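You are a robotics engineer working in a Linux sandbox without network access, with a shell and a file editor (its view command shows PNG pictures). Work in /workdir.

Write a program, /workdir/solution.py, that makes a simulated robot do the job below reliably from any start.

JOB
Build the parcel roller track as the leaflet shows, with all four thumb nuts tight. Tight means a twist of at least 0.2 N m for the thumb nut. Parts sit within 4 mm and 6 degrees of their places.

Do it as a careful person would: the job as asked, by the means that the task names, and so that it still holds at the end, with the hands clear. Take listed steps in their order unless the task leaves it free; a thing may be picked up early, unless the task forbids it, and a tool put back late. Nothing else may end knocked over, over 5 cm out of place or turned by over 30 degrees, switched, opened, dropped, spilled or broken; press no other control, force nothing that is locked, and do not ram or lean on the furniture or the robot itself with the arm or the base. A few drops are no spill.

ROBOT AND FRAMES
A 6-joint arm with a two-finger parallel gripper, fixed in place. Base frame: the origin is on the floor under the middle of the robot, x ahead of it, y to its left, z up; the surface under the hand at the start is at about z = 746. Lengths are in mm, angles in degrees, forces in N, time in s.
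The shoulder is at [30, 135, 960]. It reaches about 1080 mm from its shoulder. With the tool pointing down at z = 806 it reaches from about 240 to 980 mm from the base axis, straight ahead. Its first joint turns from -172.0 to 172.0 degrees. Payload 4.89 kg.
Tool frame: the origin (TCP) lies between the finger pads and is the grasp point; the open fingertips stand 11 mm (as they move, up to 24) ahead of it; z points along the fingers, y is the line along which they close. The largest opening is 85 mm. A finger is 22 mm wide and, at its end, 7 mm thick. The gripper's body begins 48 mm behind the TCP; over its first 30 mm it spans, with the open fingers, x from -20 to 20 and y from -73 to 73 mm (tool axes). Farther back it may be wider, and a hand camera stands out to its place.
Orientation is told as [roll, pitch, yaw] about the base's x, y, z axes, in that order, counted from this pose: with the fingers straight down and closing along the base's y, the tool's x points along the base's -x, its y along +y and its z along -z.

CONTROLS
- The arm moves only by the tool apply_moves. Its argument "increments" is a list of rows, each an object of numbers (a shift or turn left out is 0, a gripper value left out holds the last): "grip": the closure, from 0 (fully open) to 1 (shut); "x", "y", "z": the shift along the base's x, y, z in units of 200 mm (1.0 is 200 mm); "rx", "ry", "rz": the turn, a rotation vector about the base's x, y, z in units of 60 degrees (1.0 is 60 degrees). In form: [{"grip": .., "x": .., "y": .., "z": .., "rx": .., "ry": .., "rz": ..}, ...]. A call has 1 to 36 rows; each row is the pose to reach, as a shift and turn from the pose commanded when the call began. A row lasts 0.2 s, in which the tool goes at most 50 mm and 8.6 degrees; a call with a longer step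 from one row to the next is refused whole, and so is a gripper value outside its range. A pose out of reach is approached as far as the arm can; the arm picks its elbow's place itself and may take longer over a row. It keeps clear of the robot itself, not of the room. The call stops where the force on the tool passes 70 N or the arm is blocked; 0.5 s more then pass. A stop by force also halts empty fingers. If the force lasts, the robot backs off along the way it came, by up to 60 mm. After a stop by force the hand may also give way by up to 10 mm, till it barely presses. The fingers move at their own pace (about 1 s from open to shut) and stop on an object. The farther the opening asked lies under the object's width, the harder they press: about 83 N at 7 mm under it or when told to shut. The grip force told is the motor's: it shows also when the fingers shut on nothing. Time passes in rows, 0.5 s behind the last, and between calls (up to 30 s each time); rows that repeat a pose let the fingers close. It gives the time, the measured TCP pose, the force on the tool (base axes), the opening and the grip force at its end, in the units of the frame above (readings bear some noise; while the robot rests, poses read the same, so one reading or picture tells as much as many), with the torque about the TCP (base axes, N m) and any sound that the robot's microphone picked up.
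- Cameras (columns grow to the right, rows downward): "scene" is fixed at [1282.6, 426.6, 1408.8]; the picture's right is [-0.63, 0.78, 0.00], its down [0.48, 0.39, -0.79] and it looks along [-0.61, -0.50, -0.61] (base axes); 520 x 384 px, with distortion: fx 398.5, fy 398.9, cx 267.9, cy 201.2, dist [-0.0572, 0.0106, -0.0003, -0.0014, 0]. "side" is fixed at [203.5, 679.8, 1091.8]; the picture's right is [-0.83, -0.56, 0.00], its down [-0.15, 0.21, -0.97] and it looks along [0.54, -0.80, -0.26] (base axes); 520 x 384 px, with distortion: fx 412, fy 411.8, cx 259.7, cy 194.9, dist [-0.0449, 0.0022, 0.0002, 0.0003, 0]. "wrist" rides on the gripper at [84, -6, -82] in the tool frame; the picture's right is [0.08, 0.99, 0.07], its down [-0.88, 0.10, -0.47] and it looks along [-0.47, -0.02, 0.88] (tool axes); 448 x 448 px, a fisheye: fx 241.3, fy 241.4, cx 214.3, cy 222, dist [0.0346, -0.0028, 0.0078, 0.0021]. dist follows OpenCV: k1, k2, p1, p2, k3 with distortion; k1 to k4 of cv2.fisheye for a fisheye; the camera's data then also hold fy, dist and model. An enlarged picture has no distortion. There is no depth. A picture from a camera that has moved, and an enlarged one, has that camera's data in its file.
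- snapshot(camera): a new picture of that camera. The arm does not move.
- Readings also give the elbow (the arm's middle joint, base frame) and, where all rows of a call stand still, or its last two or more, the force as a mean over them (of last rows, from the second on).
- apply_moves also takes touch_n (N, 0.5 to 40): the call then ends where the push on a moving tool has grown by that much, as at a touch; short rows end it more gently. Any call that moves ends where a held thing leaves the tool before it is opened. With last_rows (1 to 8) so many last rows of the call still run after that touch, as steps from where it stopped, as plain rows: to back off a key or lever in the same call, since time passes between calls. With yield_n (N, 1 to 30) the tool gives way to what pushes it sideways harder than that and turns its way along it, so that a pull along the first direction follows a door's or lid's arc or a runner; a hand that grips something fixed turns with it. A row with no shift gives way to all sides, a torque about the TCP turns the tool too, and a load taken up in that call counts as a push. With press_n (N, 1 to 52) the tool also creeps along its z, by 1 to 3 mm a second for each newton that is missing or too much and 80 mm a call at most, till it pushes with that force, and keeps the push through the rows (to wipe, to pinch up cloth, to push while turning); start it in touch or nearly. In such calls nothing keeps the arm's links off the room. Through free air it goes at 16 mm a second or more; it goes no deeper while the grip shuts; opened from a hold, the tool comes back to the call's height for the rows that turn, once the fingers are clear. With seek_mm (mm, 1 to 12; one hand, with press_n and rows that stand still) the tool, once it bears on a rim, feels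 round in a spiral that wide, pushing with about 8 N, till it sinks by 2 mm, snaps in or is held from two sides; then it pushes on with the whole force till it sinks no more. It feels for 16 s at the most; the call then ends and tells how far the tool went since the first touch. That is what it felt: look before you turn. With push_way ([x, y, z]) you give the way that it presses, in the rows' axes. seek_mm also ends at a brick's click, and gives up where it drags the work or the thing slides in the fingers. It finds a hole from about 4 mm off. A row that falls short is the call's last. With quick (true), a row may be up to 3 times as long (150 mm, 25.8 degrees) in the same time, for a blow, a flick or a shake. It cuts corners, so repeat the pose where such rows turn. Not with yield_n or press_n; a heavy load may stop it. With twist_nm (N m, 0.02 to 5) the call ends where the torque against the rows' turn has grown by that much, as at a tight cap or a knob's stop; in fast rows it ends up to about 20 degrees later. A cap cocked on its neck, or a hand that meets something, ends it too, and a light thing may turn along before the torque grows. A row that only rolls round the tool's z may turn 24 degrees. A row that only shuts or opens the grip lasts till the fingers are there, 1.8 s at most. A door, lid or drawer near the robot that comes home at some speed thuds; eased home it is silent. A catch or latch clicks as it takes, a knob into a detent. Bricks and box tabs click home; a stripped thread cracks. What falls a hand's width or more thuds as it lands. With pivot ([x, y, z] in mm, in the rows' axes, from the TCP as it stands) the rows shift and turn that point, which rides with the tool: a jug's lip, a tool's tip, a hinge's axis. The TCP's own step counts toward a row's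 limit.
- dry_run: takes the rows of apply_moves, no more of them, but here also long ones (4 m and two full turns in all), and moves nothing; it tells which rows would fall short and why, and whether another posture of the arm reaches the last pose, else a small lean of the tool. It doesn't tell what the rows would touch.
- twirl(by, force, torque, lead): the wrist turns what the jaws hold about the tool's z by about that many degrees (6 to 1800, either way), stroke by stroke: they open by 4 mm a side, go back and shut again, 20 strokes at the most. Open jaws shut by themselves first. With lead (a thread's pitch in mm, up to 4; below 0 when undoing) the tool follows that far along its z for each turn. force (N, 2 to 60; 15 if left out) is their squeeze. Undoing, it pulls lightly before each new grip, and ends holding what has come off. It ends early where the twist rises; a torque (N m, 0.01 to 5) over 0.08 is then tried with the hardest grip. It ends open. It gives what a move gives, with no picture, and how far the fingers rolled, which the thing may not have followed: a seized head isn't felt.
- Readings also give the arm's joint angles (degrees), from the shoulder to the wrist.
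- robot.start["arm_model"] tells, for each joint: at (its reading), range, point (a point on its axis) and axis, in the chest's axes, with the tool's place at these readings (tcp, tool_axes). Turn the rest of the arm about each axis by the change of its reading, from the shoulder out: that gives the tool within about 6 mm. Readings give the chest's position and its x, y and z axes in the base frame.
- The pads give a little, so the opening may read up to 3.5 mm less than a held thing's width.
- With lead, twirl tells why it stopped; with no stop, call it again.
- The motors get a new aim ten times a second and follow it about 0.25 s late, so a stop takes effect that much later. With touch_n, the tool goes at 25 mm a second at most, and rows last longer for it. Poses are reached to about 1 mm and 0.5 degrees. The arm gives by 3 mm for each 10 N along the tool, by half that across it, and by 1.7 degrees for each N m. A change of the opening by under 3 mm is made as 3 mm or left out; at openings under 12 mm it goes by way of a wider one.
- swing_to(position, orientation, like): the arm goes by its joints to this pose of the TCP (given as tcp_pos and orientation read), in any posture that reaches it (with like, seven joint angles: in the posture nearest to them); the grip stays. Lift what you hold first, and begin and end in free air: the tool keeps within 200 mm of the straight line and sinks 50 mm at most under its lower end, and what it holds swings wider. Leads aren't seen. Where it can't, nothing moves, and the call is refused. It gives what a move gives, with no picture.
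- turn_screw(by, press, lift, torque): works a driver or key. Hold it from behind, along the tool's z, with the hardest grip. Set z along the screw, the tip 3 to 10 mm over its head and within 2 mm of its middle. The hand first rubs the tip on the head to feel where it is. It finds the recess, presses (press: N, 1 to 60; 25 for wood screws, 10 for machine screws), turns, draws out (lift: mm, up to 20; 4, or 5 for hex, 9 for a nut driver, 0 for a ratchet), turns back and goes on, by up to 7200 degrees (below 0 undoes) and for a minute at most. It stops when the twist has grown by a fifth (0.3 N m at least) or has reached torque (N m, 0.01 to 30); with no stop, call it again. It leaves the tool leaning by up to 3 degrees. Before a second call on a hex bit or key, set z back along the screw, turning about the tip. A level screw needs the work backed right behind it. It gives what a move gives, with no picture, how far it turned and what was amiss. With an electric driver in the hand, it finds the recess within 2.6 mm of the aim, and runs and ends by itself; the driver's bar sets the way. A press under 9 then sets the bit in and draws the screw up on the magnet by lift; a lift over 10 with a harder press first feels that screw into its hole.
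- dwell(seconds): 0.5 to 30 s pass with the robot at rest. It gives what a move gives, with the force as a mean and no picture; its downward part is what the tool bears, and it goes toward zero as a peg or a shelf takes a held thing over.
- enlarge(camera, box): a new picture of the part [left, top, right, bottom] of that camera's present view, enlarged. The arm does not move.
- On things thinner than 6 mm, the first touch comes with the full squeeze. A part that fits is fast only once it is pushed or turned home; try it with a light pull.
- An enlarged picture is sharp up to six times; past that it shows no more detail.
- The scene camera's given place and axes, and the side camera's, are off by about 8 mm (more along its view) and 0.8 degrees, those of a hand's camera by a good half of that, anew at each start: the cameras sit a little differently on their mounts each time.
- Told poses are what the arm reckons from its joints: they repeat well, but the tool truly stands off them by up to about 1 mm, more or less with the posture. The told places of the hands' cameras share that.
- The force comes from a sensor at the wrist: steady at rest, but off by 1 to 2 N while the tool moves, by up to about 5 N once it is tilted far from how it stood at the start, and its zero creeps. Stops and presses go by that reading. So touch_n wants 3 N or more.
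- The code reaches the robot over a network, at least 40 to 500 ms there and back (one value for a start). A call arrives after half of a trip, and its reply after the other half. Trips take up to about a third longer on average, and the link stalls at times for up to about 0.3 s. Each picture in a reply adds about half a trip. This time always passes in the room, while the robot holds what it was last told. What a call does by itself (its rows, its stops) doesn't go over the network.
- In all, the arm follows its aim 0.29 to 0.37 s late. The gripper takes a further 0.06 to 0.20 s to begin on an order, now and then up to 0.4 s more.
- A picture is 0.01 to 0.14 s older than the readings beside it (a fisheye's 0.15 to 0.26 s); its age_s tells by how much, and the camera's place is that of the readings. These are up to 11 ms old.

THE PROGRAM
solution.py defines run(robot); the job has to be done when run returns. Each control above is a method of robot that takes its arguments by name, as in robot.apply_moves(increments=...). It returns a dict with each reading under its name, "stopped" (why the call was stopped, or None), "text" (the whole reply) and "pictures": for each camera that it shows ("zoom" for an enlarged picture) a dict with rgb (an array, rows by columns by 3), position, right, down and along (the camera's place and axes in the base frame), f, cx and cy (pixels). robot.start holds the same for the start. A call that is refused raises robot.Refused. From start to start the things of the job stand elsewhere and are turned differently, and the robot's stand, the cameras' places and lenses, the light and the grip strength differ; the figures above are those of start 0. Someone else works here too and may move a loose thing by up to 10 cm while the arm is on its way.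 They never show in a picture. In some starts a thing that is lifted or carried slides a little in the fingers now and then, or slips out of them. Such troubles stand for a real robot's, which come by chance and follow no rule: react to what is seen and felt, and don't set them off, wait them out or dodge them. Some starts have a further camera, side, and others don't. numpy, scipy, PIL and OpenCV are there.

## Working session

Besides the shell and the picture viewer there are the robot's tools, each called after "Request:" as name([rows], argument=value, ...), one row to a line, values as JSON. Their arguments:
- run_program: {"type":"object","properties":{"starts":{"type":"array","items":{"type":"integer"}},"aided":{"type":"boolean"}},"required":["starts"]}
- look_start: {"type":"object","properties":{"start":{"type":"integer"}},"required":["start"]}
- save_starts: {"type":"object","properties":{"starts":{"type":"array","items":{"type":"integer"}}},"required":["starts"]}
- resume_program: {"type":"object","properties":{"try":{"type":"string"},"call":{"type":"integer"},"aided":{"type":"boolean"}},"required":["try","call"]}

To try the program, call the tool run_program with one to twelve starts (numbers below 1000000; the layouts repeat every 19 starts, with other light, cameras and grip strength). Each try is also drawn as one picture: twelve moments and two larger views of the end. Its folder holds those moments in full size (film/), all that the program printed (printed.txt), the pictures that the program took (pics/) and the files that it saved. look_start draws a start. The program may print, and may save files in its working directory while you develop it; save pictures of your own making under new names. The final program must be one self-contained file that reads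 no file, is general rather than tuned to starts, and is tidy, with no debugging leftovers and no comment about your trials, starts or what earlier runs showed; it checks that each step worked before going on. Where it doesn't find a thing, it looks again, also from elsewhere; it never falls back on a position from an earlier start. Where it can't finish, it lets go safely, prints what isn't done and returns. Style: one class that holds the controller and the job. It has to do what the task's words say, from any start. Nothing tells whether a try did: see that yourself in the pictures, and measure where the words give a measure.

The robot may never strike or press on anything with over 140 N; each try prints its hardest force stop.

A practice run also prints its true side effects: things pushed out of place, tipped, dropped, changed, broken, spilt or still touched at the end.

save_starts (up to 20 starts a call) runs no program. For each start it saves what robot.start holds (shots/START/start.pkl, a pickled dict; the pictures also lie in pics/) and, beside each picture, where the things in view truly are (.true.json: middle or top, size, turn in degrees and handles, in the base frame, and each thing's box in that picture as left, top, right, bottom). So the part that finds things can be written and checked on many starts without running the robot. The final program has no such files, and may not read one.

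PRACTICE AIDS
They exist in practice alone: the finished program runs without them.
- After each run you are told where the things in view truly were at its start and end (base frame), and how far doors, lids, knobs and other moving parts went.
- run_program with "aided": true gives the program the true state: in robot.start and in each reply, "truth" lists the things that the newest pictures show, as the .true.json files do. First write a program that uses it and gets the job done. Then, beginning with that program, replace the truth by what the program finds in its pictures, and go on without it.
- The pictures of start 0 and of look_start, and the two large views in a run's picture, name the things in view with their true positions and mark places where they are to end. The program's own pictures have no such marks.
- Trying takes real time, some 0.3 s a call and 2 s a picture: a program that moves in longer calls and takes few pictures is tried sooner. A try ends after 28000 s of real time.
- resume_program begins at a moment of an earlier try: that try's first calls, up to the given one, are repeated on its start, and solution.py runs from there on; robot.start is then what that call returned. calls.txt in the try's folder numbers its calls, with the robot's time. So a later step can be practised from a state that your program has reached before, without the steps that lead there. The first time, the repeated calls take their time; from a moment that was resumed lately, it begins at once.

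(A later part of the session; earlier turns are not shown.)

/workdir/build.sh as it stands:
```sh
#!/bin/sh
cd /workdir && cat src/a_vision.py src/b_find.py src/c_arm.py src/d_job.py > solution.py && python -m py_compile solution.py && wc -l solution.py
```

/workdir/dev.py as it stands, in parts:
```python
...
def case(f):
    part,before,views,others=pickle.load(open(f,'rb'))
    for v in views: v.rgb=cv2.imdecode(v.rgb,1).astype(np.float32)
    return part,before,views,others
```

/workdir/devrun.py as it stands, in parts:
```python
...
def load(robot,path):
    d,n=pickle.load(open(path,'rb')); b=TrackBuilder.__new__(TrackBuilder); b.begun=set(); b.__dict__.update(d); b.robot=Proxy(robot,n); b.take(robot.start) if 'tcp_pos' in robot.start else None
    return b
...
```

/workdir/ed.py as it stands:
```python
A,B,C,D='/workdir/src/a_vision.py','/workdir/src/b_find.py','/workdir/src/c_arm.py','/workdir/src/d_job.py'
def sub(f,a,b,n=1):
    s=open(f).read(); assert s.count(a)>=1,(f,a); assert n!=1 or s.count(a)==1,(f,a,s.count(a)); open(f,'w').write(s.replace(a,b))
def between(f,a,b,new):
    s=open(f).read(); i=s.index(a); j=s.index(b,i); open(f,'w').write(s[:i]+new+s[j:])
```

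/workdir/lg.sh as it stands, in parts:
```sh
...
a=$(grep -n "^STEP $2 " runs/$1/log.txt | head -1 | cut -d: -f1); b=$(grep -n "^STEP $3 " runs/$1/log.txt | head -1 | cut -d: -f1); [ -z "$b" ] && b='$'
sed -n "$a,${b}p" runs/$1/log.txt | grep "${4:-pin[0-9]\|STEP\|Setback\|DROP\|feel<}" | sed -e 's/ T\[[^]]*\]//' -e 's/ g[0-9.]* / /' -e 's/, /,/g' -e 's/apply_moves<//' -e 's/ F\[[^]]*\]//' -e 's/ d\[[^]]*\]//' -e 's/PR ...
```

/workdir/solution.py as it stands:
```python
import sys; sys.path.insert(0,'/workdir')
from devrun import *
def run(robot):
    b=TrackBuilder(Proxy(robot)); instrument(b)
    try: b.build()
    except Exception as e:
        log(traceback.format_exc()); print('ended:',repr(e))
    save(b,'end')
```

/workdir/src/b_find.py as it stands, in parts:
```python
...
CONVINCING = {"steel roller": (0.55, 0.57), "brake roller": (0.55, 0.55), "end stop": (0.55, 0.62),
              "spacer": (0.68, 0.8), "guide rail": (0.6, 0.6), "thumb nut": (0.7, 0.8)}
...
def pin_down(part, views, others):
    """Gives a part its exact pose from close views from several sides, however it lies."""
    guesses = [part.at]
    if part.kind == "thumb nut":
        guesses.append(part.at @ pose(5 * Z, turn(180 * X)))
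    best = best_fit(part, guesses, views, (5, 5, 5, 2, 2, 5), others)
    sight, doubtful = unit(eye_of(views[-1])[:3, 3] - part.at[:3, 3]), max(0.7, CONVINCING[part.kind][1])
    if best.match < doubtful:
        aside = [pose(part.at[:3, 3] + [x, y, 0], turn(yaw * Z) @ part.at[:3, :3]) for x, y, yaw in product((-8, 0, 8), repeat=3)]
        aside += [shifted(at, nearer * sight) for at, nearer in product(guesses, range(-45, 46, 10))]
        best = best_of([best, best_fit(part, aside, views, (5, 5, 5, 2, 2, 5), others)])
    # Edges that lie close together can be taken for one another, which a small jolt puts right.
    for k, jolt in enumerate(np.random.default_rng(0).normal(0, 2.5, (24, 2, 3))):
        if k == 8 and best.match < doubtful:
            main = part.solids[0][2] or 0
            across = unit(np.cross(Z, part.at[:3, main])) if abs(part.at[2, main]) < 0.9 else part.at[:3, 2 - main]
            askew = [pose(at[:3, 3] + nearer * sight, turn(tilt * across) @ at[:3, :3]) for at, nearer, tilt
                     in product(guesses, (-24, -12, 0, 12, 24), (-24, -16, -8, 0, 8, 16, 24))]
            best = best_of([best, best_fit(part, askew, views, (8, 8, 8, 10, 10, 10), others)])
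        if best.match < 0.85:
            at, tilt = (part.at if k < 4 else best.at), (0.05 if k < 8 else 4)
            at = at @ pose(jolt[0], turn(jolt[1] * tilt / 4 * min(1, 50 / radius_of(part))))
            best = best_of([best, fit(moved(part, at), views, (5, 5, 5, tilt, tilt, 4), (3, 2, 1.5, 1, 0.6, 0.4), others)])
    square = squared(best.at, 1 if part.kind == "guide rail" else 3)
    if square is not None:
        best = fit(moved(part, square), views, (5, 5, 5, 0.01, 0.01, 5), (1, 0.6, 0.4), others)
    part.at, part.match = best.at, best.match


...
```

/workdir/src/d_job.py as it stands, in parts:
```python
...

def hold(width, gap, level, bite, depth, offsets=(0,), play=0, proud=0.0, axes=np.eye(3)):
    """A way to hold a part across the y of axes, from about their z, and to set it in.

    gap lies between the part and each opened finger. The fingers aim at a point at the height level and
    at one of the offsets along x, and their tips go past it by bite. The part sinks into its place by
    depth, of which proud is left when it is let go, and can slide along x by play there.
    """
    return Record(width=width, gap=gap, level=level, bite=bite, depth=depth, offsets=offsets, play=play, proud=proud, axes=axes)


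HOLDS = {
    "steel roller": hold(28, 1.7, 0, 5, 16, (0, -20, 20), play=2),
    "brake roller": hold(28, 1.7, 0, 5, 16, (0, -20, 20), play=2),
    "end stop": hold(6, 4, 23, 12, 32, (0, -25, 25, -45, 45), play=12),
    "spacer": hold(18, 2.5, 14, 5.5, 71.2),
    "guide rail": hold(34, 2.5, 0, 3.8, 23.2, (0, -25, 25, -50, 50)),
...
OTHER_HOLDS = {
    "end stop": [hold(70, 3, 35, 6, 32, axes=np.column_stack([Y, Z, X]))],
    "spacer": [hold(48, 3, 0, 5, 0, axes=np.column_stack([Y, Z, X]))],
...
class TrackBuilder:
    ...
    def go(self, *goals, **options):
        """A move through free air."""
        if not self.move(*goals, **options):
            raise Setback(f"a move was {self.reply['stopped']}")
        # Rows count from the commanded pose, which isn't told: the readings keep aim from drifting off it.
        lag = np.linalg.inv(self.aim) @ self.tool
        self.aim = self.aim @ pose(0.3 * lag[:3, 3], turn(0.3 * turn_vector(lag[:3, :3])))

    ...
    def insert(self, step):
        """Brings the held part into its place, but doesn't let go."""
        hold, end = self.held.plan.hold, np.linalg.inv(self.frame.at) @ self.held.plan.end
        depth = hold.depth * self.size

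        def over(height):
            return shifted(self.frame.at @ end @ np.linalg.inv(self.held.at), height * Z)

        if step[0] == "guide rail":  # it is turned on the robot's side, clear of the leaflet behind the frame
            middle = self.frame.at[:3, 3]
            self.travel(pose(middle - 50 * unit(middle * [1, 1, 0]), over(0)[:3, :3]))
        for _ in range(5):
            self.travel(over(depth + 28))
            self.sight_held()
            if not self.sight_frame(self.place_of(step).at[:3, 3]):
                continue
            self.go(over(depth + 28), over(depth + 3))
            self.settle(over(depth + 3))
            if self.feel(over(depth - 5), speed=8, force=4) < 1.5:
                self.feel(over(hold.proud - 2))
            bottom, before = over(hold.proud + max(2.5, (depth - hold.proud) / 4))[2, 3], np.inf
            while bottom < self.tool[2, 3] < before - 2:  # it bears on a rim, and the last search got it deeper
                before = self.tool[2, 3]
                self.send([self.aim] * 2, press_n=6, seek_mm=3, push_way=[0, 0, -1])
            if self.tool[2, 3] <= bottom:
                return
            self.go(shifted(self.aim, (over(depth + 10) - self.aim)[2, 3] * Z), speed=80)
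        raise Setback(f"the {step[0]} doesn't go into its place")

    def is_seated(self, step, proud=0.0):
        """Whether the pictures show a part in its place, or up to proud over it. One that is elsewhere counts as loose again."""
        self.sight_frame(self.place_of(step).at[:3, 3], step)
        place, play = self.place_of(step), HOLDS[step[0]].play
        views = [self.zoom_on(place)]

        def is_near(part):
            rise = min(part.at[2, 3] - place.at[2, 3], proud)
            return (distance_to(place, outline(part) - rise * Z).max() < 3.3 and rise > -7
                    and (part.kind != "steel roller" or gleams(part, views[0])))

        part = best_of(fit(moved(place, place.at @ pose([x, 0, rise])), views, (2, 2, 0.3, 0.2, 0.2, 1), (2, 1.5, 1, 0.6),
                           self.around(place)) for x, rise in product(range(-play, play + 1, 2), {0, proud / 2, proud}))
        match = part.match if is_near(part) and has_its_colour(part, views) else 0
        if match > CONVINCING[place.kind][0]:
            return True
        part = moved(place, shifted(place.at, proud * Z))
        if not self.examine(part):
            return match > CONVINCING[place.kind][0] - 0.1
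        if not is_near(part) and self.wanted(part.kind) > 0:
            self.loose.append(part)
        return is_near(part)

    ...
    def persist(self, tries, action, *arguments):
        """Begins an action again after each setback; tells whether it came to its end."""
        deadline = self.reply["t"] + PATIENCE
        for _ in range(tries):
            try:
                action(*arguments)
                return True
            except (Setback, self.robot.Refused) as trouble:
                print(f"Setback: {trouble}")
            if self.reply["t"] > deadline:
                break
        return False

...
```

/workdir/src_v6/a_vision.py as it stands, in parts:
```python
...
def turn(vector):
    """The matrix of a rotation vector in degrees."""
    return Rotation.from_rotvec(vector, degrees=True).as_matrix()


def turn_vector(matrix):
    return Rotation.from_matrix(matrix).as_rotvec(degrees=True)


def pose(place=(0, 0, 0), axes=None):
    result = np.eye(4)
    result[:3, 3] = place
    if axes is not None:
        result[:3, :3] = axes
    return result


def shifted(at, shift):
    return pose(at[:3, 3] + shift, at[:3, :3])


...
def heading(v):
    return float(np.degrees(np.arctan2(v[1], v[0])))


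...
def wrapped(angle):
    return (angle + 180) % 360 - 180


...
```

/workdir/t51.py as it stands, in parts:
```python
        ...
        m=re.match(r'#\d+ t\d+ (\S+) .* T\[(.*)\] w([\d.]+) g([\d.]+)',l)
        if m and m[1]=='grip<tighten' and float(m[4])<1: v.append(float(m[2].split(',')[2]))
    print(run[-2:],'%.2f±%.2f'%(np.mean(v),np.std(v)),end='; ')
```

View /workdir/pics/m.png

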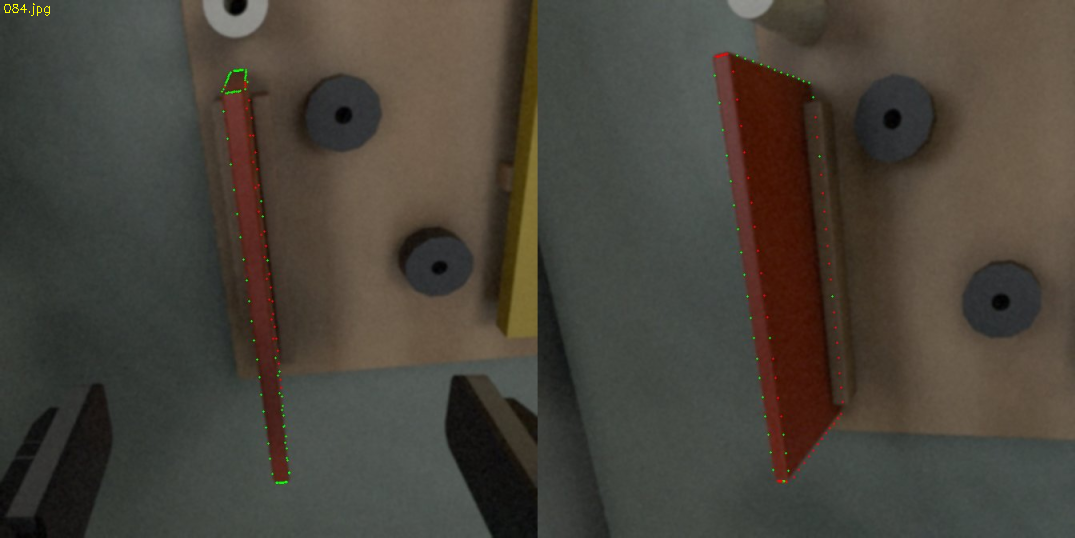

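```bash
cd /workdir && cat > t52.py <<'E'
import re,glob,numpy as np,collections
S=collections.defaultdict(list);M=collections.defaultdict(list)
for run in sorted(glob.glob('runs/02[45]_*')+glob.glob('runs/03[01]_*')):
    goal=None;z=None;kind=''
    for l in open(run+'/log.txt'):
        if l.startswith('STEP') and "('" in l: kind=l.split("'")[1]
        m=re.match(r'#\d+ t\d+ (\S+) .*?p(\[[^]]*\]) o',l)
        if m:
            p=eval(m[2])
            if m[1]=='go<settle<insert': top=p[2]
            if m[1]=='grip<let_go' and prev in('feel<insert','insert'): goal=(top-p[2])
            prev=m[1]
        m=re.match(r'\s+of:is_seated(\d+) (.*) m([\d.]+) .* d(\[.*\]) a(\[.*\])',l)
        if m and goal is not None:
            import pickle,sys; sys.path.insert(0,'.')
            import dev
            size=pickle.load(open(run+'/state_1c.pkl','rb'))[0]['size']; h=dev.HOLDS[m[2]]
            S[m[2]].append((round(h.depth*size+3-h.proud-goal,1),float(m[3]),run[5:].replace('_start','/'))); goal=None
for k,v in S.items():
    v.sort(); print(k,len(v),'short',np.percentile([x[0] for x in v],[0,10,50,90]).round(1),v[-5:],'\n    match',sorted(x[1] for x in v)[:10])
E
python t52.py
```

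```text
steel roller 147 short [-2.8 -1.1  0.   0.5] [(np.float64(0.8), 0.77, '024/42'), (np.float64(0.8), 0.8, '025/51'), (np.float64(1.0), 0.66, '024/42'), (np.float64(1.1), 0.67, '025/53'), (np.float64(2.1), 0.84, '031/59')] 
    match [0.56, 0.58, 0.59, 0.59, 0.6, 0.6, 0.61, 0.62, 0.62, 0.62]
brake roller 21 short [-1.1 -0.3  0.   0.4] [(np.float64(0.2), 0.84, '031/65'), (np.float64(0.4), 0.85, '031/62'), (np.float64(0.4), 0.87, '025/51'), (np.float64(0.6), 0.9, '025/54'), (np.float64(2.7), 0.88, '031/60')] 
    match [0.76, 0.81, 0.83, 0.84, 0.84, 0.85, 0.85, 0.85, 0.86, 0.87]
end stop 21 short [-3.1 -2.2 -0.7  4.6] [(np.float64(-0.1), 0.86, '031/65'), (np.float64(-0.0), 0.75, '025/54'), (np.float64(4.6), 0.7, '024/42'), (np.float64(5.2), 0.98, '031/59'), (np.float64(5.7), 0.69, '031/57')] 
    match [0.69, 0.7, 0.75, 0.79, 0.83, 0.86, 0.86, 0.86, 0.87, 0.87]
spacer 84 short [-2.5 -0.6  0.   0.6] [(np.float64(0.7), 0.97, '031/59'), (np.float64(0.7), 0.99, '025/52'), (np.float64(0.8), 0.91, '031/65'), (np.float64(0.8), 0.98, '024/42'), (np.float64(0.9), 0.96, '031/68')] 
    match [0.85, 0.87, 0.88, 0.89, 0.9, 0.9, 0.91, 0.91, 0.91, 0.91]
guide rail 43 short [-3.2 -2.3 -0.6  0.5] [(np.float64(0.5), 0.99, '031/59'), (np.float64(1.2), 0.99, '031/62'), (np.float64(1.4), 0.93, '031/60'), (np.float64(4.8), 0.93, '025/55'), (np.float64(5.0), 0.59, '031/61')] 
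    match [0.59, 0.86, 0.89, 0.89, 0.9, 0.92, 0.92, 0.92, 0.93, 0.93]
thumb nut 84 short [-1.7 -0.7  0.   1.2] [(np.float64(1.4), 0.99, '025/52'), (np.float64(1.5), 0.88, '031/57'), (np.float64(1.5), 0.96, '025/52'), (np.float64(1.9), 0.92, '025/52'), (np.float64(2.1), 0.78, '031/57')] 
    match [0.78, 0.88, 0.92, 0.92, 0.92, 0.93, 0.93, 0.93, 0.94, 0.94]
```

```bash
cd /workdir && python - <<'E'
from ed import *
sub(D,'def hold(width, gap, level, bite, depth, offsets=(0,), play=0, proud=0.0, axes=np.eye(3)):','def hold(width, gap, level, bite, depth, offsets=(0,), play=0, proud=0.0, leeway=2.5, axes=np.eye(3)):')
sub(D,'''    depth, of which proud is left when it is let go, and can slide along x by play there.
    """
    return Record(width=width, gap=gap, level=level, bite=bite, depth=depth, offsets=offsets, play=play, proud=proud, axes=axes)
''','''    depth, of which proud, or up to leeway more, is left when it is let go. It can slide along x by play there.
    """
    return Record(**locals())
''')
sub(D,'(0, -20, 20), play=2)','(0, -20, 20), play=2, leeway=4)',2)
sub(D,'play=12)','play=12, leeway=8)')
sub(D,'hold(18, 2.5, 14, 5.5, 71.2)','hold(18, 2.5, 14, 5.5, 71.2, leeway=8)')
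sub(D,'hold(70, 3, 35, 6, 32, axes','hold(70, 3, 35, 6, 32, leeway=8, axes')
sub(D,'over(hold.proud + max(2.5, (depth - hold.proud) / 4))','over(hold.proud + hold.leeway)')
sub(D,'''        if match > CONVINCING[place.kind][0]:
            return True
''','''        # From one side, a rail that hangs on a stud at one end looks nearly right.
        if match > (0.85 if place.kind == "guide rail" else CONVINCING[place.kind][0]):
            return True
''')
sub(B,'''        guesses.append(part.at @ pose(5 * Z, turn(180 * X)))
''','''        guesses.append(part.at @ pose(5 * Z, turn(180 * X)))
    if part.kind == "guide rail":
        guesses += [shifted(part.at @ pose(axes=turn(tilt * Y)), 5 * Z) for tilt in (-3, 3)]
''')
E
cat > t53.py <<'E'
from dev import *
for f in sorted(glob.glob('runs/031*/cases/*.pkl')+glob.glob('runs/025*/cases/*.pkl')):
    part,before,views,others=case(f)
    if part.kind!='guide rail': continue
    m,at=part.match,part.at; part.at=before; pin_down(part,views,others)
    print(f,round(m,2),round(part.match,2),(part.at-at)[:3,3],turn_vector(part.at[:3,:3]@at[:3,:3].T))
E
python t53.py
```

```text
runs/025_start50/cases/138.pkl 0.84 0.84 [-0.06 -0.09 -0.16] [-0.   -0.    0.03]
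runs/025_start50/cases/144.pkl 0.84 0.84 [ 0.01 -0.03 -0.09] [ 0.   -0.    0.01]
runs/025_start51/cases/193.pkl 0.83 0.84 [ 0.06 -0.02  0.09] [-0.   -0.    0.01]
runs/025_start51/cases/199.pkl 0.84 0.86 [0.04 0.06 0.12] [0.   0.   0.01]
runs/025_start52/cases/137.pkl 0.84 0.85 [-0.1  -0.12 -0.24] [-0.   -0.    0.02]
runs/025_start52/cases/143.pkl 0.84 0.85 [0.07 0.04 0.13] [ 0.  0. -0.]
runs/025_start54/cases/146.pkl 0.85 0.85 [0.17 0.04 0.23] [-0.   -0.    0.01]
runs/025_start55/cases/147.pkl 0.8 0.81 [0.02 0.01 0.12] [-0.   -0.   -0.01]
runs/025_start55/cases/153.pkl 0.84 0.86 [-0.02 -0.05 -0.02] [ 0.   -0.   -0.02]
runs/031_start57/cases/156.pkl 0.85 0.85 [-0.07 -0.1  -0.21] [-0.   -0.    0.03]
runs/031_start58/cases/146.pkl 0.84 0.85 [-0.01  0.06  0.17] [ 0.   -0.   -0.02]
runs/031_start61/cases/139.pkl 0.82 0.85 [-0.04 -0.07 -0.17] [-0.  0.  0.]
runs/031_start61/cases/149.pkl 0.82 0.88 [-1.58  0.62  4.33] [-3.59  0.42 -1.3 ]
runs/031_start62/cases/153.pkl 0.83 0.86 [0.07 0.07 0.24] [0. 0. 0.]
runs/031_start62/cases/159.pkl 0.85 0.88 [0.12 0.11 0.35] [0. 0. 0.]
runs/031_start65/cases/155.pkl 0.83 0.83 [-0.02 -0.01  0.13] [-0.   -0.    0.01]
runs/031_start68/cases/143.pkl 0.84 0.88 [0.04 0.01 0.03] [-0. -0.  0.]
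runs/031_start69/cases/138.pkl 0.84 0.85 [-0.02 -0.    0.05] [ 0. -0. -0.]
```

```bash
cd /workdir && cat > t54.py <<'E'
"""frame drift per step"""
import sys,os; from dev import *
for run in sys.argv[1:]:
    fs=[f'{k}c' for k in range(1,19)]+['w']; prev=pickle.load(open(f'{run}/state_0c.pkl','rb'))[0]['frame'].at; out=[]; first=prev
    for k,f in enumerate(fs):
        at=pickle.load(open(f'{run}/state_{f}.pkl','rb'))[0]['frame'].at
        d=np.linalg.norm((at-prev)[:2,3]); a=wrapped(heading(at[:3,0])-heading(prev[:3,0]))
        if d>1.0 or abs(a)>.4: out.append(f'{k}:{d:.1f}mm/{a:.1f}')
        prev=at
    print(run[5:],' '.join(out),'| total %.1f %.1f'%(np.linalg.norm((at-first)[:2,3]),wrapped(heading(at[:3,0])-heading(first[:3,0]))))
E
python t54.py runs/02[45]_* runs/031_*; a=$(grep -n "^STEP 15 " runs/031_start59/log.txt | cut -d: -f1); sed -n "$((a+15)),$((a+95))p" runs/031_start59/log.txt | grep -v "^   \(fit\|best\)" | sed -e 's/, /,/g' -e 's/stopped in row/ST/' -e 's/<tighten//' | cut -c1-150
```

```text
024_start42  | total 1.0 -0.1
024_start43  | total 0.9 -0.1
024_start44  | total 0.7 -0.1
024_start46  | total 2.1 0.1
024_start49 15:1.5mm/-1.0 | total 2.2 -0.6
025_start50  | total 0.7 0.1
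025_start51  | total 1.3 0.0
025_start52 16:1.0mm/-0.1 | total 2.4 -0.1
025_start53 15:1.4mm/-0.5 16:2.4mm/-0.1 17:3.4mm/0.4 18:1.9mm/-0.5 | total 0.8 -0.7
025_start54 18:1.2mm/-0.2 | total 1.2 -0.1
025_start55 14:1.4mm/0.4 15:1.0mm/-0.0 16:1.2mm/-0.1 17:2.1mm/0.2 | total 2.0 0.2
031_start57 16:1.5mm/0.1 18:1.7mm/-0.0 | total 2.3 -0.3
031_start58 14:2.1mm/0.1 15:1.6mm/-0.4 16:1.5mm/0.6 17:2.1mm/-0.5 18:2.7mm/-0.2 | total 1.2 -0.4
031_start59 17:4.6mm/0.6 | total 4.7 0.5
031_start60 16:1.2mm/0.1 18:1.7mm/-0.2 | total 1.9 -0.0
031_start61 18:1.2mm/-0.1 | total 1.1 0.1
031_start62 12:1.1mm/0.0 16:1.0mm/0.1 17:1.1mm/0.0 | total 0.6 -0.1
031_start63 16:1.6mm/0.5 17:2.4mm/0.2 18:2.5mm/-0.2 | total 2.0 0.4
031_start65 15:1.0mm/-0.4 16:2.7mm/-0.5 17:4.8mm/0.2 18:2.7mm/0.3 | total 0.3 -0.4
031_start68 9:1.1mm/0.2 | total 0.2 -0.0
031_start69 17:1.6mm/-0.0 | total 1.2 0.1
#412 t770 feel<insert 7r d[0.0,-0.0,-8.1] {'touch_n': 4} p[710.8,255.9,838.9] o[-0.1,0.1,6.9] F[-0.1,-1.4,0.3] T[0.17,-0.03,0.0] w25.9 g32.4 
#413 t771 feel<insert 2r d[0.0,0.0,-3.8] {'touch_n': 5} p[710.8,255.9,837.1] o[-0.1,0.1,6.9] F[0.5,-1.0,0.6] T[0.15,0.07,0.01] w25.9 g31.9 ST 2: TOUCH
#414 t772 grip<let_go 2r d[0.0,0.0,0.0]  p[710.8,255.9,837.1] o[-0.1,0.1,6.9] F[0.5,-1.4,0.0] T[0.18,0.05,0.01] w30.8 g0.2 
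#415 t774 go<let_go 6r d[0.0,0.0,60.0]  p[710.9,256.1,896.9] o[-0.1,0.1,6.9] F[-0.1,-0.8,-0.4] T[0.09,-0.02,-0.02] w30.8 g0.0 
   of:sight_frame155 frame m0.81 sc0.00 at[680.9,128.6,743.0] d[0.22,0.27,0.0] a[0.0,0.0,0.2]
   of:is_seated156 thumb nut m0.99 sc0.00 at[710.1,255.9,817.3] d[-0.1,-0.1,-0.05] a[-0.0,0.0,-0.0]
   of:sight_frame157 frame m0.77 sc0.00 at[680.9,128.6,742.9] d[0.15,0.24,0.0] a[0.0,-0.0,0.2]
#419 t777 go<travel<reach_for 5r d[-0.7,0.0,-34.7]  p[709.8,256.2,862.3] o[-0.1,0.2,19.6] F[0.0,-2.1,0.5] T[0.28,-0.01,0.0] w30.8 g0.0 
#420 t778 go<settle<reach_for 4r d[0.1,-0.1,-9.5]  p[709.9,256.0,853.1] o[-0.1,0.2,20.1] F[-0.4,-1.8,0.3] T[0.22,-0.07,-0.01] w30.8 g0.0 
#421 t780 feel<reach_for 6r d[0.1,-0.0,-21.5] {'touch_n': 5} p[709.9,255.7,831.3] o[-0.1,0.2,20.1] F[-0.7,-1.4,0.7] T[0.17,-0.1,0.0] w30.8 g0.1 
#422 t782 roll_to 7r d[0.0,0.0,0.0]  p[710.0,255.8,831.3] o[0.0,0.1,168.3] F[0.2,-1.8,0.1] T[0.24,0.05,0.0] w30.8 g0.1 
#423 t784 grip 2r d[0.0,0.0,0.0]  p[710.0,256.0,831.4] o[-0.1,0.0,168.3] F[0.6,-1.9,0.4] T[0.28,0.11,-0.01] w24.5 g16.7 
#424 t785 tighten 1r d[0.0,0.0,-1.5]  p[710.0,256.0,831.4] o[-0.1,0.0,168.3] F[0.2,-2.5,2.8] T[0.37,0.09,-0.02] w24.5 g16.8 
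#425 t788 roll_to 9r d[0.0,0.0,0.0] {'twist_nm': 0.12} p[710.7,256.1,831.0] o[-0.1,0.0,37.7] F[0.1,-1.3,3.7] T[0.23,-0.04,0.01] w24.5 g18.4 
#426 t790 roll_to 9r d[0.0,0.0,0.0] {'twist_nm': 0.12} p[710.6,255.8,830.6] o[0.0,0.0,-92.7] F[0.8,-1.0,3.1] T[0.21,0.05,0.01] w24.5 g17.8 
#427 t792 grip 2r d[0.0,0.0,0.0]  p[710.1,255.7,829.6] o[0.0,0.0,-92.6] F[1.1,-2.3,0.7] T[0.3,0.15,0.0] w30.4 g0.0 
#428 t792 tighten 1r d[0.0,0.0,1.5]  p[710.2,255.5,831.7] o[0.0,0.0,-92.6] F[0.6,-1.6,1.0] T[0.2,0.08,-0.01] w30.4 g0.0 
#429 t794 roll_to 6r d[0.0,0.0,0.0]  p[710.2,255.4,831.8] o[0.1,0.0,38.3] F[0.7,-1.8,-0.2] T[0.22,0.12,-0.02] w30.4 g0.0 
#430 t796 roll_to 6r d[0.0,0.0,0.0]  p[710.2,255.4,831.7] o[0.2,-0.1,168.6] F[0.1,-1.3,0.2] T[0.15,0.01,-0.01] w30.4 g0.1 
#431 t798 grip 2r d[0.0,0.0,0.0]  p[710.3,255.9,831.8] o[0.2,-0.1,168.7] F[0.3,-0.8,-0.1] T[0.11,0.02,0.0] w24.8 g17.3 
#432 t799 tighten 1r d[0.0,0.0,-1.5]  p[710.2,255.9,831.8] o[0.1,-0.1,168.7] F[-0.5,-1.3,4.0] T[0.16,0.07,0.01] w24.8 g17.1 
#433 t802 roll_to 9r d[0.0,0.0,0.0] {'twist_nm': 0.12} p[710.7,256.0,831.3] o[0.2,-0.2,37.9] F[-1.0,-2.2,4.7] T[0.23,0.06,0.0] w24.8 g17.2 
#434 t804 roll_to 9r d[0.0,0.0,0.0] {'twist_nm': 0.12} p[710.4,255.6,830.9] o[0.0,0.0,-92.9] F[0.5,-1.4,2.9] T[0.19,0.05,0.0] w24.8 g17.3 
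#435 t806 grip 2r d[0.0,0.0,0.0]  p[710.5,255.7,830.0] o[-0.1,0.1,-92.9] F[-0.5,-1.4,0.9] T[0.17,-0.08,-0.01] w30.8 g0.2 
#436 t806 tighten 1r d[0.0,0.0,1.5]  p[710.6,255.7,830.8] o[-0.1,0.1,-92.9] F[0.3,-1.6,0.4] T[0.2,0.04,-0.02] w30.8 g0.1 
#437 t808 roll_to 6r d[0.0,0.0,0.0]  p[710.5,255.7,830.9] o[0.0,0.1,38.1] F[0.1,-0.9,0.0] T[0.11,0.01,-0.01] w30.8 g0.1 
#438 t810 roll_to 6r d[0.0,0.0,0.0]  p[710.5,255.7,830.8] o[0.2,0.1,168.9] F[0.8,-1.5,-0.4] T[0.18,0.11,0.0] w30.8 g0.2 
#439 t812 grip 2r d[0.0,0.0,0.0]  p[710.6,256.1,830.9] o[0.1,0.1,168.4] F[0.5,-1.3,0.8] T[0.2,0.06,0.01] w25.6 g17.4 
#440 t813 tighten 1r d[0.0,0.0,-1.5]  p[710.6,256.1,830.9] o[0.1,0.1,168.4] F[0.2,-1.5,3.3] T[0.19,0.09,0.01] w25.6 g17.3 
#441 t816 roll_to 9r d[0.0,0.0,0.0] {'twist_nm': 0.12} p[710.6,256.0,830.5] o[0.1,0.1,38.0] F[0.3,-1.6,2.8] T[0.2,0.05,0.01] w25.6 g17.0 
#442 t818 roll_to 9r d[0.0,0.0,0.0] {'twist_nm': 0.12} p[710.5,255.9,830.5] o[0.1,0.1,-92.4] F[0.3,-1.6,2.6] T[0.17,0.12,0.0] w25.6 g17.7 
#443 t820 grip 2r d[0.0,0.0,0.0]  p[710.5,255.9,829.4] o[0.1,0.1,-92.5] F[-0.7,-1.0,-0.3] T[0.12,-0.09,-0.01] w30.8 g0.0 
#444 t821 tighten 1r d[0.0,0.0,1.5]  p[710.5,255.9,831.3] o[0.1,0.1,-92.5] F[0.3,-1.0,0.1] T[0.12,0.03,0.0] w30.8 g0.1 
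#445 t823 roll_to 6r d[0.0,0.0,0.0]  p[710.5,255.8,831.4] o[0.2,0.1,38.3] F[0.7,-1.3,0.1] T[0.16,0.09,-0.01] w30.8 g0.0 
#446 t824 roll_to 6r d[0.0,0.0,0.0]  p[710.5,255.8,831.3] o[0.0,-0.1,168.5] F[0.0,-1.1,-0.4] T[0.12,0.0,-0.01] w30.8 g0.1 
#447 t826 grip 2r d[0.0,0.0,0.0]  p[710.6,255.9,831.4] o[0.0,-0.1,168.6] F[0.0,-1.2,-0.7] T[0.15,-0.01,-0.01] w25.9 g17.9 
#448 t827 tighten 1r d[0.0,0.0,-1.5]  p[710.5,255.9,831.4] o[0.0,-0.1,168.6] F[-0.8,-1.4,3.6] T[0.13,0.06,0.0] w25.9 g18.5 
#449 t829 roll_to 9r d[0.0,0.0,0.0] {'twist_nm': 0.12} p[710.6,255.9,831.1] o[0.0,-0.1,37.8] F[-0.2,-1.6,2.8] T[0.2,0.03,0.0] w25.9 g18.0 
#450 t832 roll_to 9r d[0.0,0.0,0.0] {'twist_nm': 0.12} p[710.6,255.8,830.7] o[0.0,-0.1,-92.9] F[0.5,-1.1,2.8] T[0.14,0.07,0.0] w25.9 g17.8 
#451 t833 grip 2r d[0.0,0.0,0.0]  p[710.3,256.0,829.8] o[0.0,-0.1,-92.5] F[0.2,-1.5,0.1] T[0.18,0.02,0.01] w30.8 g0.1 
#452 t834 tighten 1r d[0.0,0.0,1.5]  p[710.4,255.8,831.5] o[0.0,-0.1,-92.4] F[0.0,-1.2,-0.1] T[0.15,-0.01,-0.01] w30.8 g0.0 
#453 t836 roll_to 6r d[0.0,0.0,0.0]  p[710.5,255.8,831.7] o[0.1,-0.1,38.3] F[0.6,-1.1,-0.1] T[0.13,0.08,-0.02] w30.8 g0.1 
#454 t838 roll_to 6r d[0.0,0.0,0.0]  p[710.4,255.8,831.7] o[-0.1,0.0,168.3] F[-0.1,-0.9,0.1] T[0.11,-0.01,-0.01] w30.8 g0.1 
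#455 t840 grip 2r d[0.0,0.0,0.0]  p[710.3,255.9,831.5] o[-0.1,0.0,168.3] F[-0.4,-0.9,-0.3] T[0.11,-0.06,-0.02] w25.6 g18.5 
#456 t841 tighten 1r d[0.0,0.0,-1.5]  p[710.3,255.9,831.5] o[-0.1,0.0,168.3] F[-0.5,-1.1,2.4] T[0.14,-0.03,-0.01] w25.6 g17.9 
#457 t844 roll_to 9r d[0.0,0.0,0.0] {'twist_nm': 0.12} p[710.7,256.0,831.1] o[0.0,0.1,37.7] F[0.5,-1.3,3.0] T[0.15,0.05,0.01] w25.6 g18.3 
#458 t846 roll_to 9r d[0.0,0.0,0.0] {'twist_nm': 0.12} p[710.2,255.7,830.9] o[0.0,0.0,-92.9] F[0.4,-1.5,2.3] T[0.19,0.08,0.01] w25.6 g18.6 
#459 t848 grip 2r d[0.0,0.0,0.0]  p[710.5,255.5,829.9] o[0.0,0.0,-92.5] F[0.9,-1.4,-0.7] T[0.17,0.13,-0.01] w30.8 g0.1 
#460 t849 tighten 1r d[0.0,0.0,1.5]  p[710.6,255.6,831.6] o[0.0,0.0,-92.5] F[1.0,-0.9,0.6] T[0.1,0.16,-0.01] w30.8 g0.1 
#461 t851 roll_to 6r d[0.0,0.0,0.0]  p[710.6,255.6,831.7] o[0.2,0.0,38.1] F[0.2,-0.8,0.1] T[0.08,0.04,-0.01] w30.8 g0.1 
#462 t853 roll_to 6r d[0.0,0.0,0.0]  p[710.6,255.6,831.6] o[0.1,0.0,168.4] F[0.1,-0.9,-0.2] T[0.1,0.01,-0.02] w30.8 g0.1 
#463 t854 grip 2r d[0.0,0.0,0.0]  p[710.4,255.9,831.5] o[0.0,0.0,168.3] F[-0.7,0.0,0.4] T[0.12,-0.07,-0.01] w24.8 g17.9 
#464 t855 tighten 1r d[0.0,0.0,-1.5]  p[710.4,255.9,831.5] o[-0.1,-0.1,168.3] F[-0.8,-1.0,2.6] T[0.18,-0.05,-0.02] w24.8 g18.4 
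#465 t858 roll_to 9r d[0.0,0.0,0.0] {'twist_nm': 0.12} p[710.9,256.1,831.2] o[-0.1,0.1,37.5] F[1.2,-1.2,3.1] T[0.16,0.13,0.01] w24.8 g18.1 
#466 t860 roll_to 9r d[0.0,0.0,0.0] {'twist_nm': 0.12} p[710.4,256.1,830.7] o[0.1,0.0,-92.7] F[1.3,-1.3,2.4] T[0.17,0.12,0.01] w24.5 g17.3 
#467 t862 grip 2r d[0.0,0.0,0.0]  p[710.5,255.8,829.7] o[0.1,0.0,-92.8] F[0.8,-1.4,-0.6] T[0.17,0.12,0.0] w30.4 g0.0 
#468 t863 tighten 1r d[0.0,0.0,1.5]  p[710.3,256.0,831.4] o[0.1,0.0,-92.8] F[0.4,-1.3,-0.6] T[0.16,0.06,0.0] w30.4 g0.0 
#469 t865 roll_to 6r d[0.0,0.0,0.0]  p[710.2,256.0,831.5] o[0.3,0.0,38.3] F[0.1,-1.0,0.1] T[0.11,0.01,-0.02] w30.4 g0.0 
#470 t867 roll_to 6r d[0.0,0.0,0.0]  p[710.2,256.0,831.4] o[0.0,-0.2,168.7] F[1.0,-1.1,-0.3] T[0.13,0.14,-0.01] w30.4 g0.0 
#471 t869 grip 2r d[0.0,0.0,0.0]  p[710.2,256.1,831.3] o[0.0,-0.2,168.7] F[0.4,-0.9,0.5] T[0.09,0.04,0.0] w24.8 g18.2 
#472 t870 tighten 1r d[0.0,0.0,-1.5]  p[710.2,256.1,831.3] o[0.0,-0.2,168.7] F[0.2,-1.3,2.8] T[0.18,0.1,0.02] w24.8 g17.6 
#473 t872 roll_to 9r d[0.0,0.0,0.0] {'twist_nm': 0.12} p[710.5,256.2,831.0] o[-0.1,-0.2,37.7] F[0.4,-1.1,2.3] T[0.17,0.13,0.01] w24.8 g16.9 
#474 t875 roll_to 9r d[0.0,0.0,0.0] {'twist_nm': 0.12} p[710.4,255.9,830.7] o[0.0,-0.2,-92.7] F[0.5,-1.6,2.9] T[0.21,0.0,0.01] w24.8 g17.4 
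#475 t876 grip 2r d[0.0,0.0,0.0]  p[710.5,255.8,829.5] o[0.0,-0.2,-92.7] F[0.2,-1.4,0.6] T[0.18,0.03,0.0] w30.8 g0.1 
#476 t877 tighten 1r d[0.0,0.0,1.5]  p[710.5,255.8,831.4] o[0.0,-0.2,-92.7] F[0.1,-0.7,0.0] T[0.06,0.01,0.0] w30.8 g0.0 
#477 t879 roll_to 6r d[0.0,0.0,0.0]  p[710.7,255.8,831.5] o[0.1,-0.2,38.0] F[0.2,-1.0,-0.5] T[0.12,0.02,0.0] w30.8 g0.1 
#478 t881 roll_to 6r d[0.0,0.0,0.0]  p[710.5,255.8,831.3] o[0.0,-0.1,168.8] F[0.1,-1.1,0.0] T[0.13,0.0,-0.02] w30.8 g0.0 
#479 t882 grip 2r d[0.0,0.0,0.0]  p[710.6,256.1,831.4] o[0.0,-0.1,168.8] F[0.3,-0.9,-0.2] T[0.13,0.04,-0.01] w25.6 g17.2 
#480 t883 tighten 1r d[0.0,0.0,-1.5]  p[710.6,256.1,831.4] o[0.0,0.0,168.8] F[0.0,-1.0,1.9] T[0.14,0.06,-0.01] w25.6 g17.8 
#481 t886 roll_to 9r d[0.0,0.0,0.0] {'twist_nm': 0.12} p[710.5,255.9,831.0] o[0.0,0.0,80.9] F[1.3,-1.4,0.0] T[0.12,0.15,-0.08] w25.2 g16.0 ST 8: the t
#482 t886 turn_home 1r d[0.0,0.0,0.0]  p[710.6,256.0,831.0] o[-0.1,0.0,77.8] F[0.1,-2.0,-0.4] T[0.18,-0.02,0.3] w25.2 g18.6 
#483 t888 turn_home 1r d[0.0,0.0,0.0]  p[710.5,255.9,830.9] o[0.0,0.1,73.5] F[0.0,-1.1,-0.3] T[0.09,-0.01,0.28] w25.2 g19.1 
#484 t888 turn_home 1r d[0.0,0.0,0.0]  p[710.3,255.8,830.8] o[-0.1,0.0,69.6] F[0.9,-0.9,0.5] T[0.12,0.11,0.28] w25.6 g19.9 
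#485 t890 turn_home 1r d[0.0,0.0,0.0]  p[710.3,255.8,830.5] o[0.0,0.1,65.3] F[-0.2,-1.3,0.3] T[0.08,-0.01,0.21] w25.9 g19.9 
#486 t892 turn_home 1r d[0.0,0.0,0.0]  p[710.4,255.9,830.4] o[0.1,0.1,61.4] F[0.6,-1.6,-1.9] T[0.21,0.22,0.15] w25.9 g19.5 
#487 t893 turn_home 1r d[0.0,0.0,0.0]  p[710.5,255.9,830.3] o[0.1,0.1,57.5] F[0.1,-2.2,-3.7] T[0.25,0.05,0.21] w25.9 g20.3 
#488 t894 turn_home 1r d[0.0,0.0,0.0]  p[710.5,256.0,830.2] o[0.1,0.2,53.4] F[0.5,-1.4,-4.5] T[0.16,0.12,0.18] w25.9 g19.5 
#489 t895 turn_home 1r d[0.0,0.0,0.0]  p[710.6,256.1,830.1] o[0.0,0.2,49.3] F[0.8,-0.8,-3.3] T[0.14,0.12,0.12] w25.6 g18.8 
#490 t896 turn_home 1r d[0.0,0.0,0.0]  p[710.7,256.1,830.0] o[0.1,0.2,45.4] F[1.1,-1.3,-2.9] T[0.16,0.18,0.09] w25.2 g17.8 
#491 t897 turn_home 1r d[0.0,0.0,0.0]  p[710.7,256.1,830.1] o[0.0,0.2,41.1] F[0.1,-1.1,-3.9] T[0.07,0.12,-0.02] w24.8 g16.7 
#492 t899 grip 2r d[0.0,0.0,0.0]  p[710.4,256.0,831.3] o[-0.1,0.1,41.1] F[0.5,-0.7,-0.7] T[0.08,0.06,-0.01] w30.8 g0.1 
```

```bash
cd /workdir && python - <<'E'
from ed import *
sub(D,'except (Setback, self.robot.Refused) as trouble:','except (Setback, self.robot.Refused, np.linalg.LinAlgError) as trouble:')
E
./build.sh; awk 'length>130' solution.py | wc -l
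python - <<'E'
import ast,re,collections
src=open('/workdir/solution.py').read(); t=ast.parse(src)
names=collections.Counter(re.findall(r'[A-Za-z_]\w*',src))
defs=[n.name for n in ast.walk(t) if isinstance(n,(ast.FunctionDef,ast.ClassDef))]+[x.id for n in t.body if isinstance(n,ast.Assign) for tg in n.targets for x in ast.walk(tg) if isinstance(x,ast.Name)]
print('unused',[d for d in defs if names[d]<2])
for f in ast.walk(t):
    if isinstance(f,ast.FunctionDef):
        st={x.id for x in ast.walk(f) if isinstance(x,ast.Name) and isinstance(x.ctx,ast.Store)}|{a.arg for a in f.args.args}
        ld={x.id for x in ast.walk(f) if isinstance(x,ast.Name) and isinstance(x.ctx,ast.Load)}
        u=st-ld-{'_','self'}
        if u: print(f.name,u)
print([n%19 for n in (70,71,72,73,1234,20481,77777,310007,500500,864209,999001,4242)])
E
grep -n "open(\|print(\|import " solution.py; cp solution.py built_v7.py; rm -rf src_v7; cp -r src src_v7
```

```text
1442 solution.py
0
unused ['run', '__init__']
hold {'play', 'leeway', 'depth', 'level', 'offsets', 'proud', 'axes', 'gap', 'width', 'bite'}
[13, 14, 15, 16, 18, 18, 10, 3, 2, 13, 0, 5]
7:from functools import lru_cache
8:from itertools import product
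9:from types import SimpleNamespace as Record
11:import cv2
12:import numpy as np
13:from scipy.spatial.transform import Rotation
1410:                print(f"Setback: {trouble}")
1437:        print("Not done: " + ", ".join(f"{left.count(kind)} x {kind}" for kind in dict.fromkeys(left)) + "." if left
```

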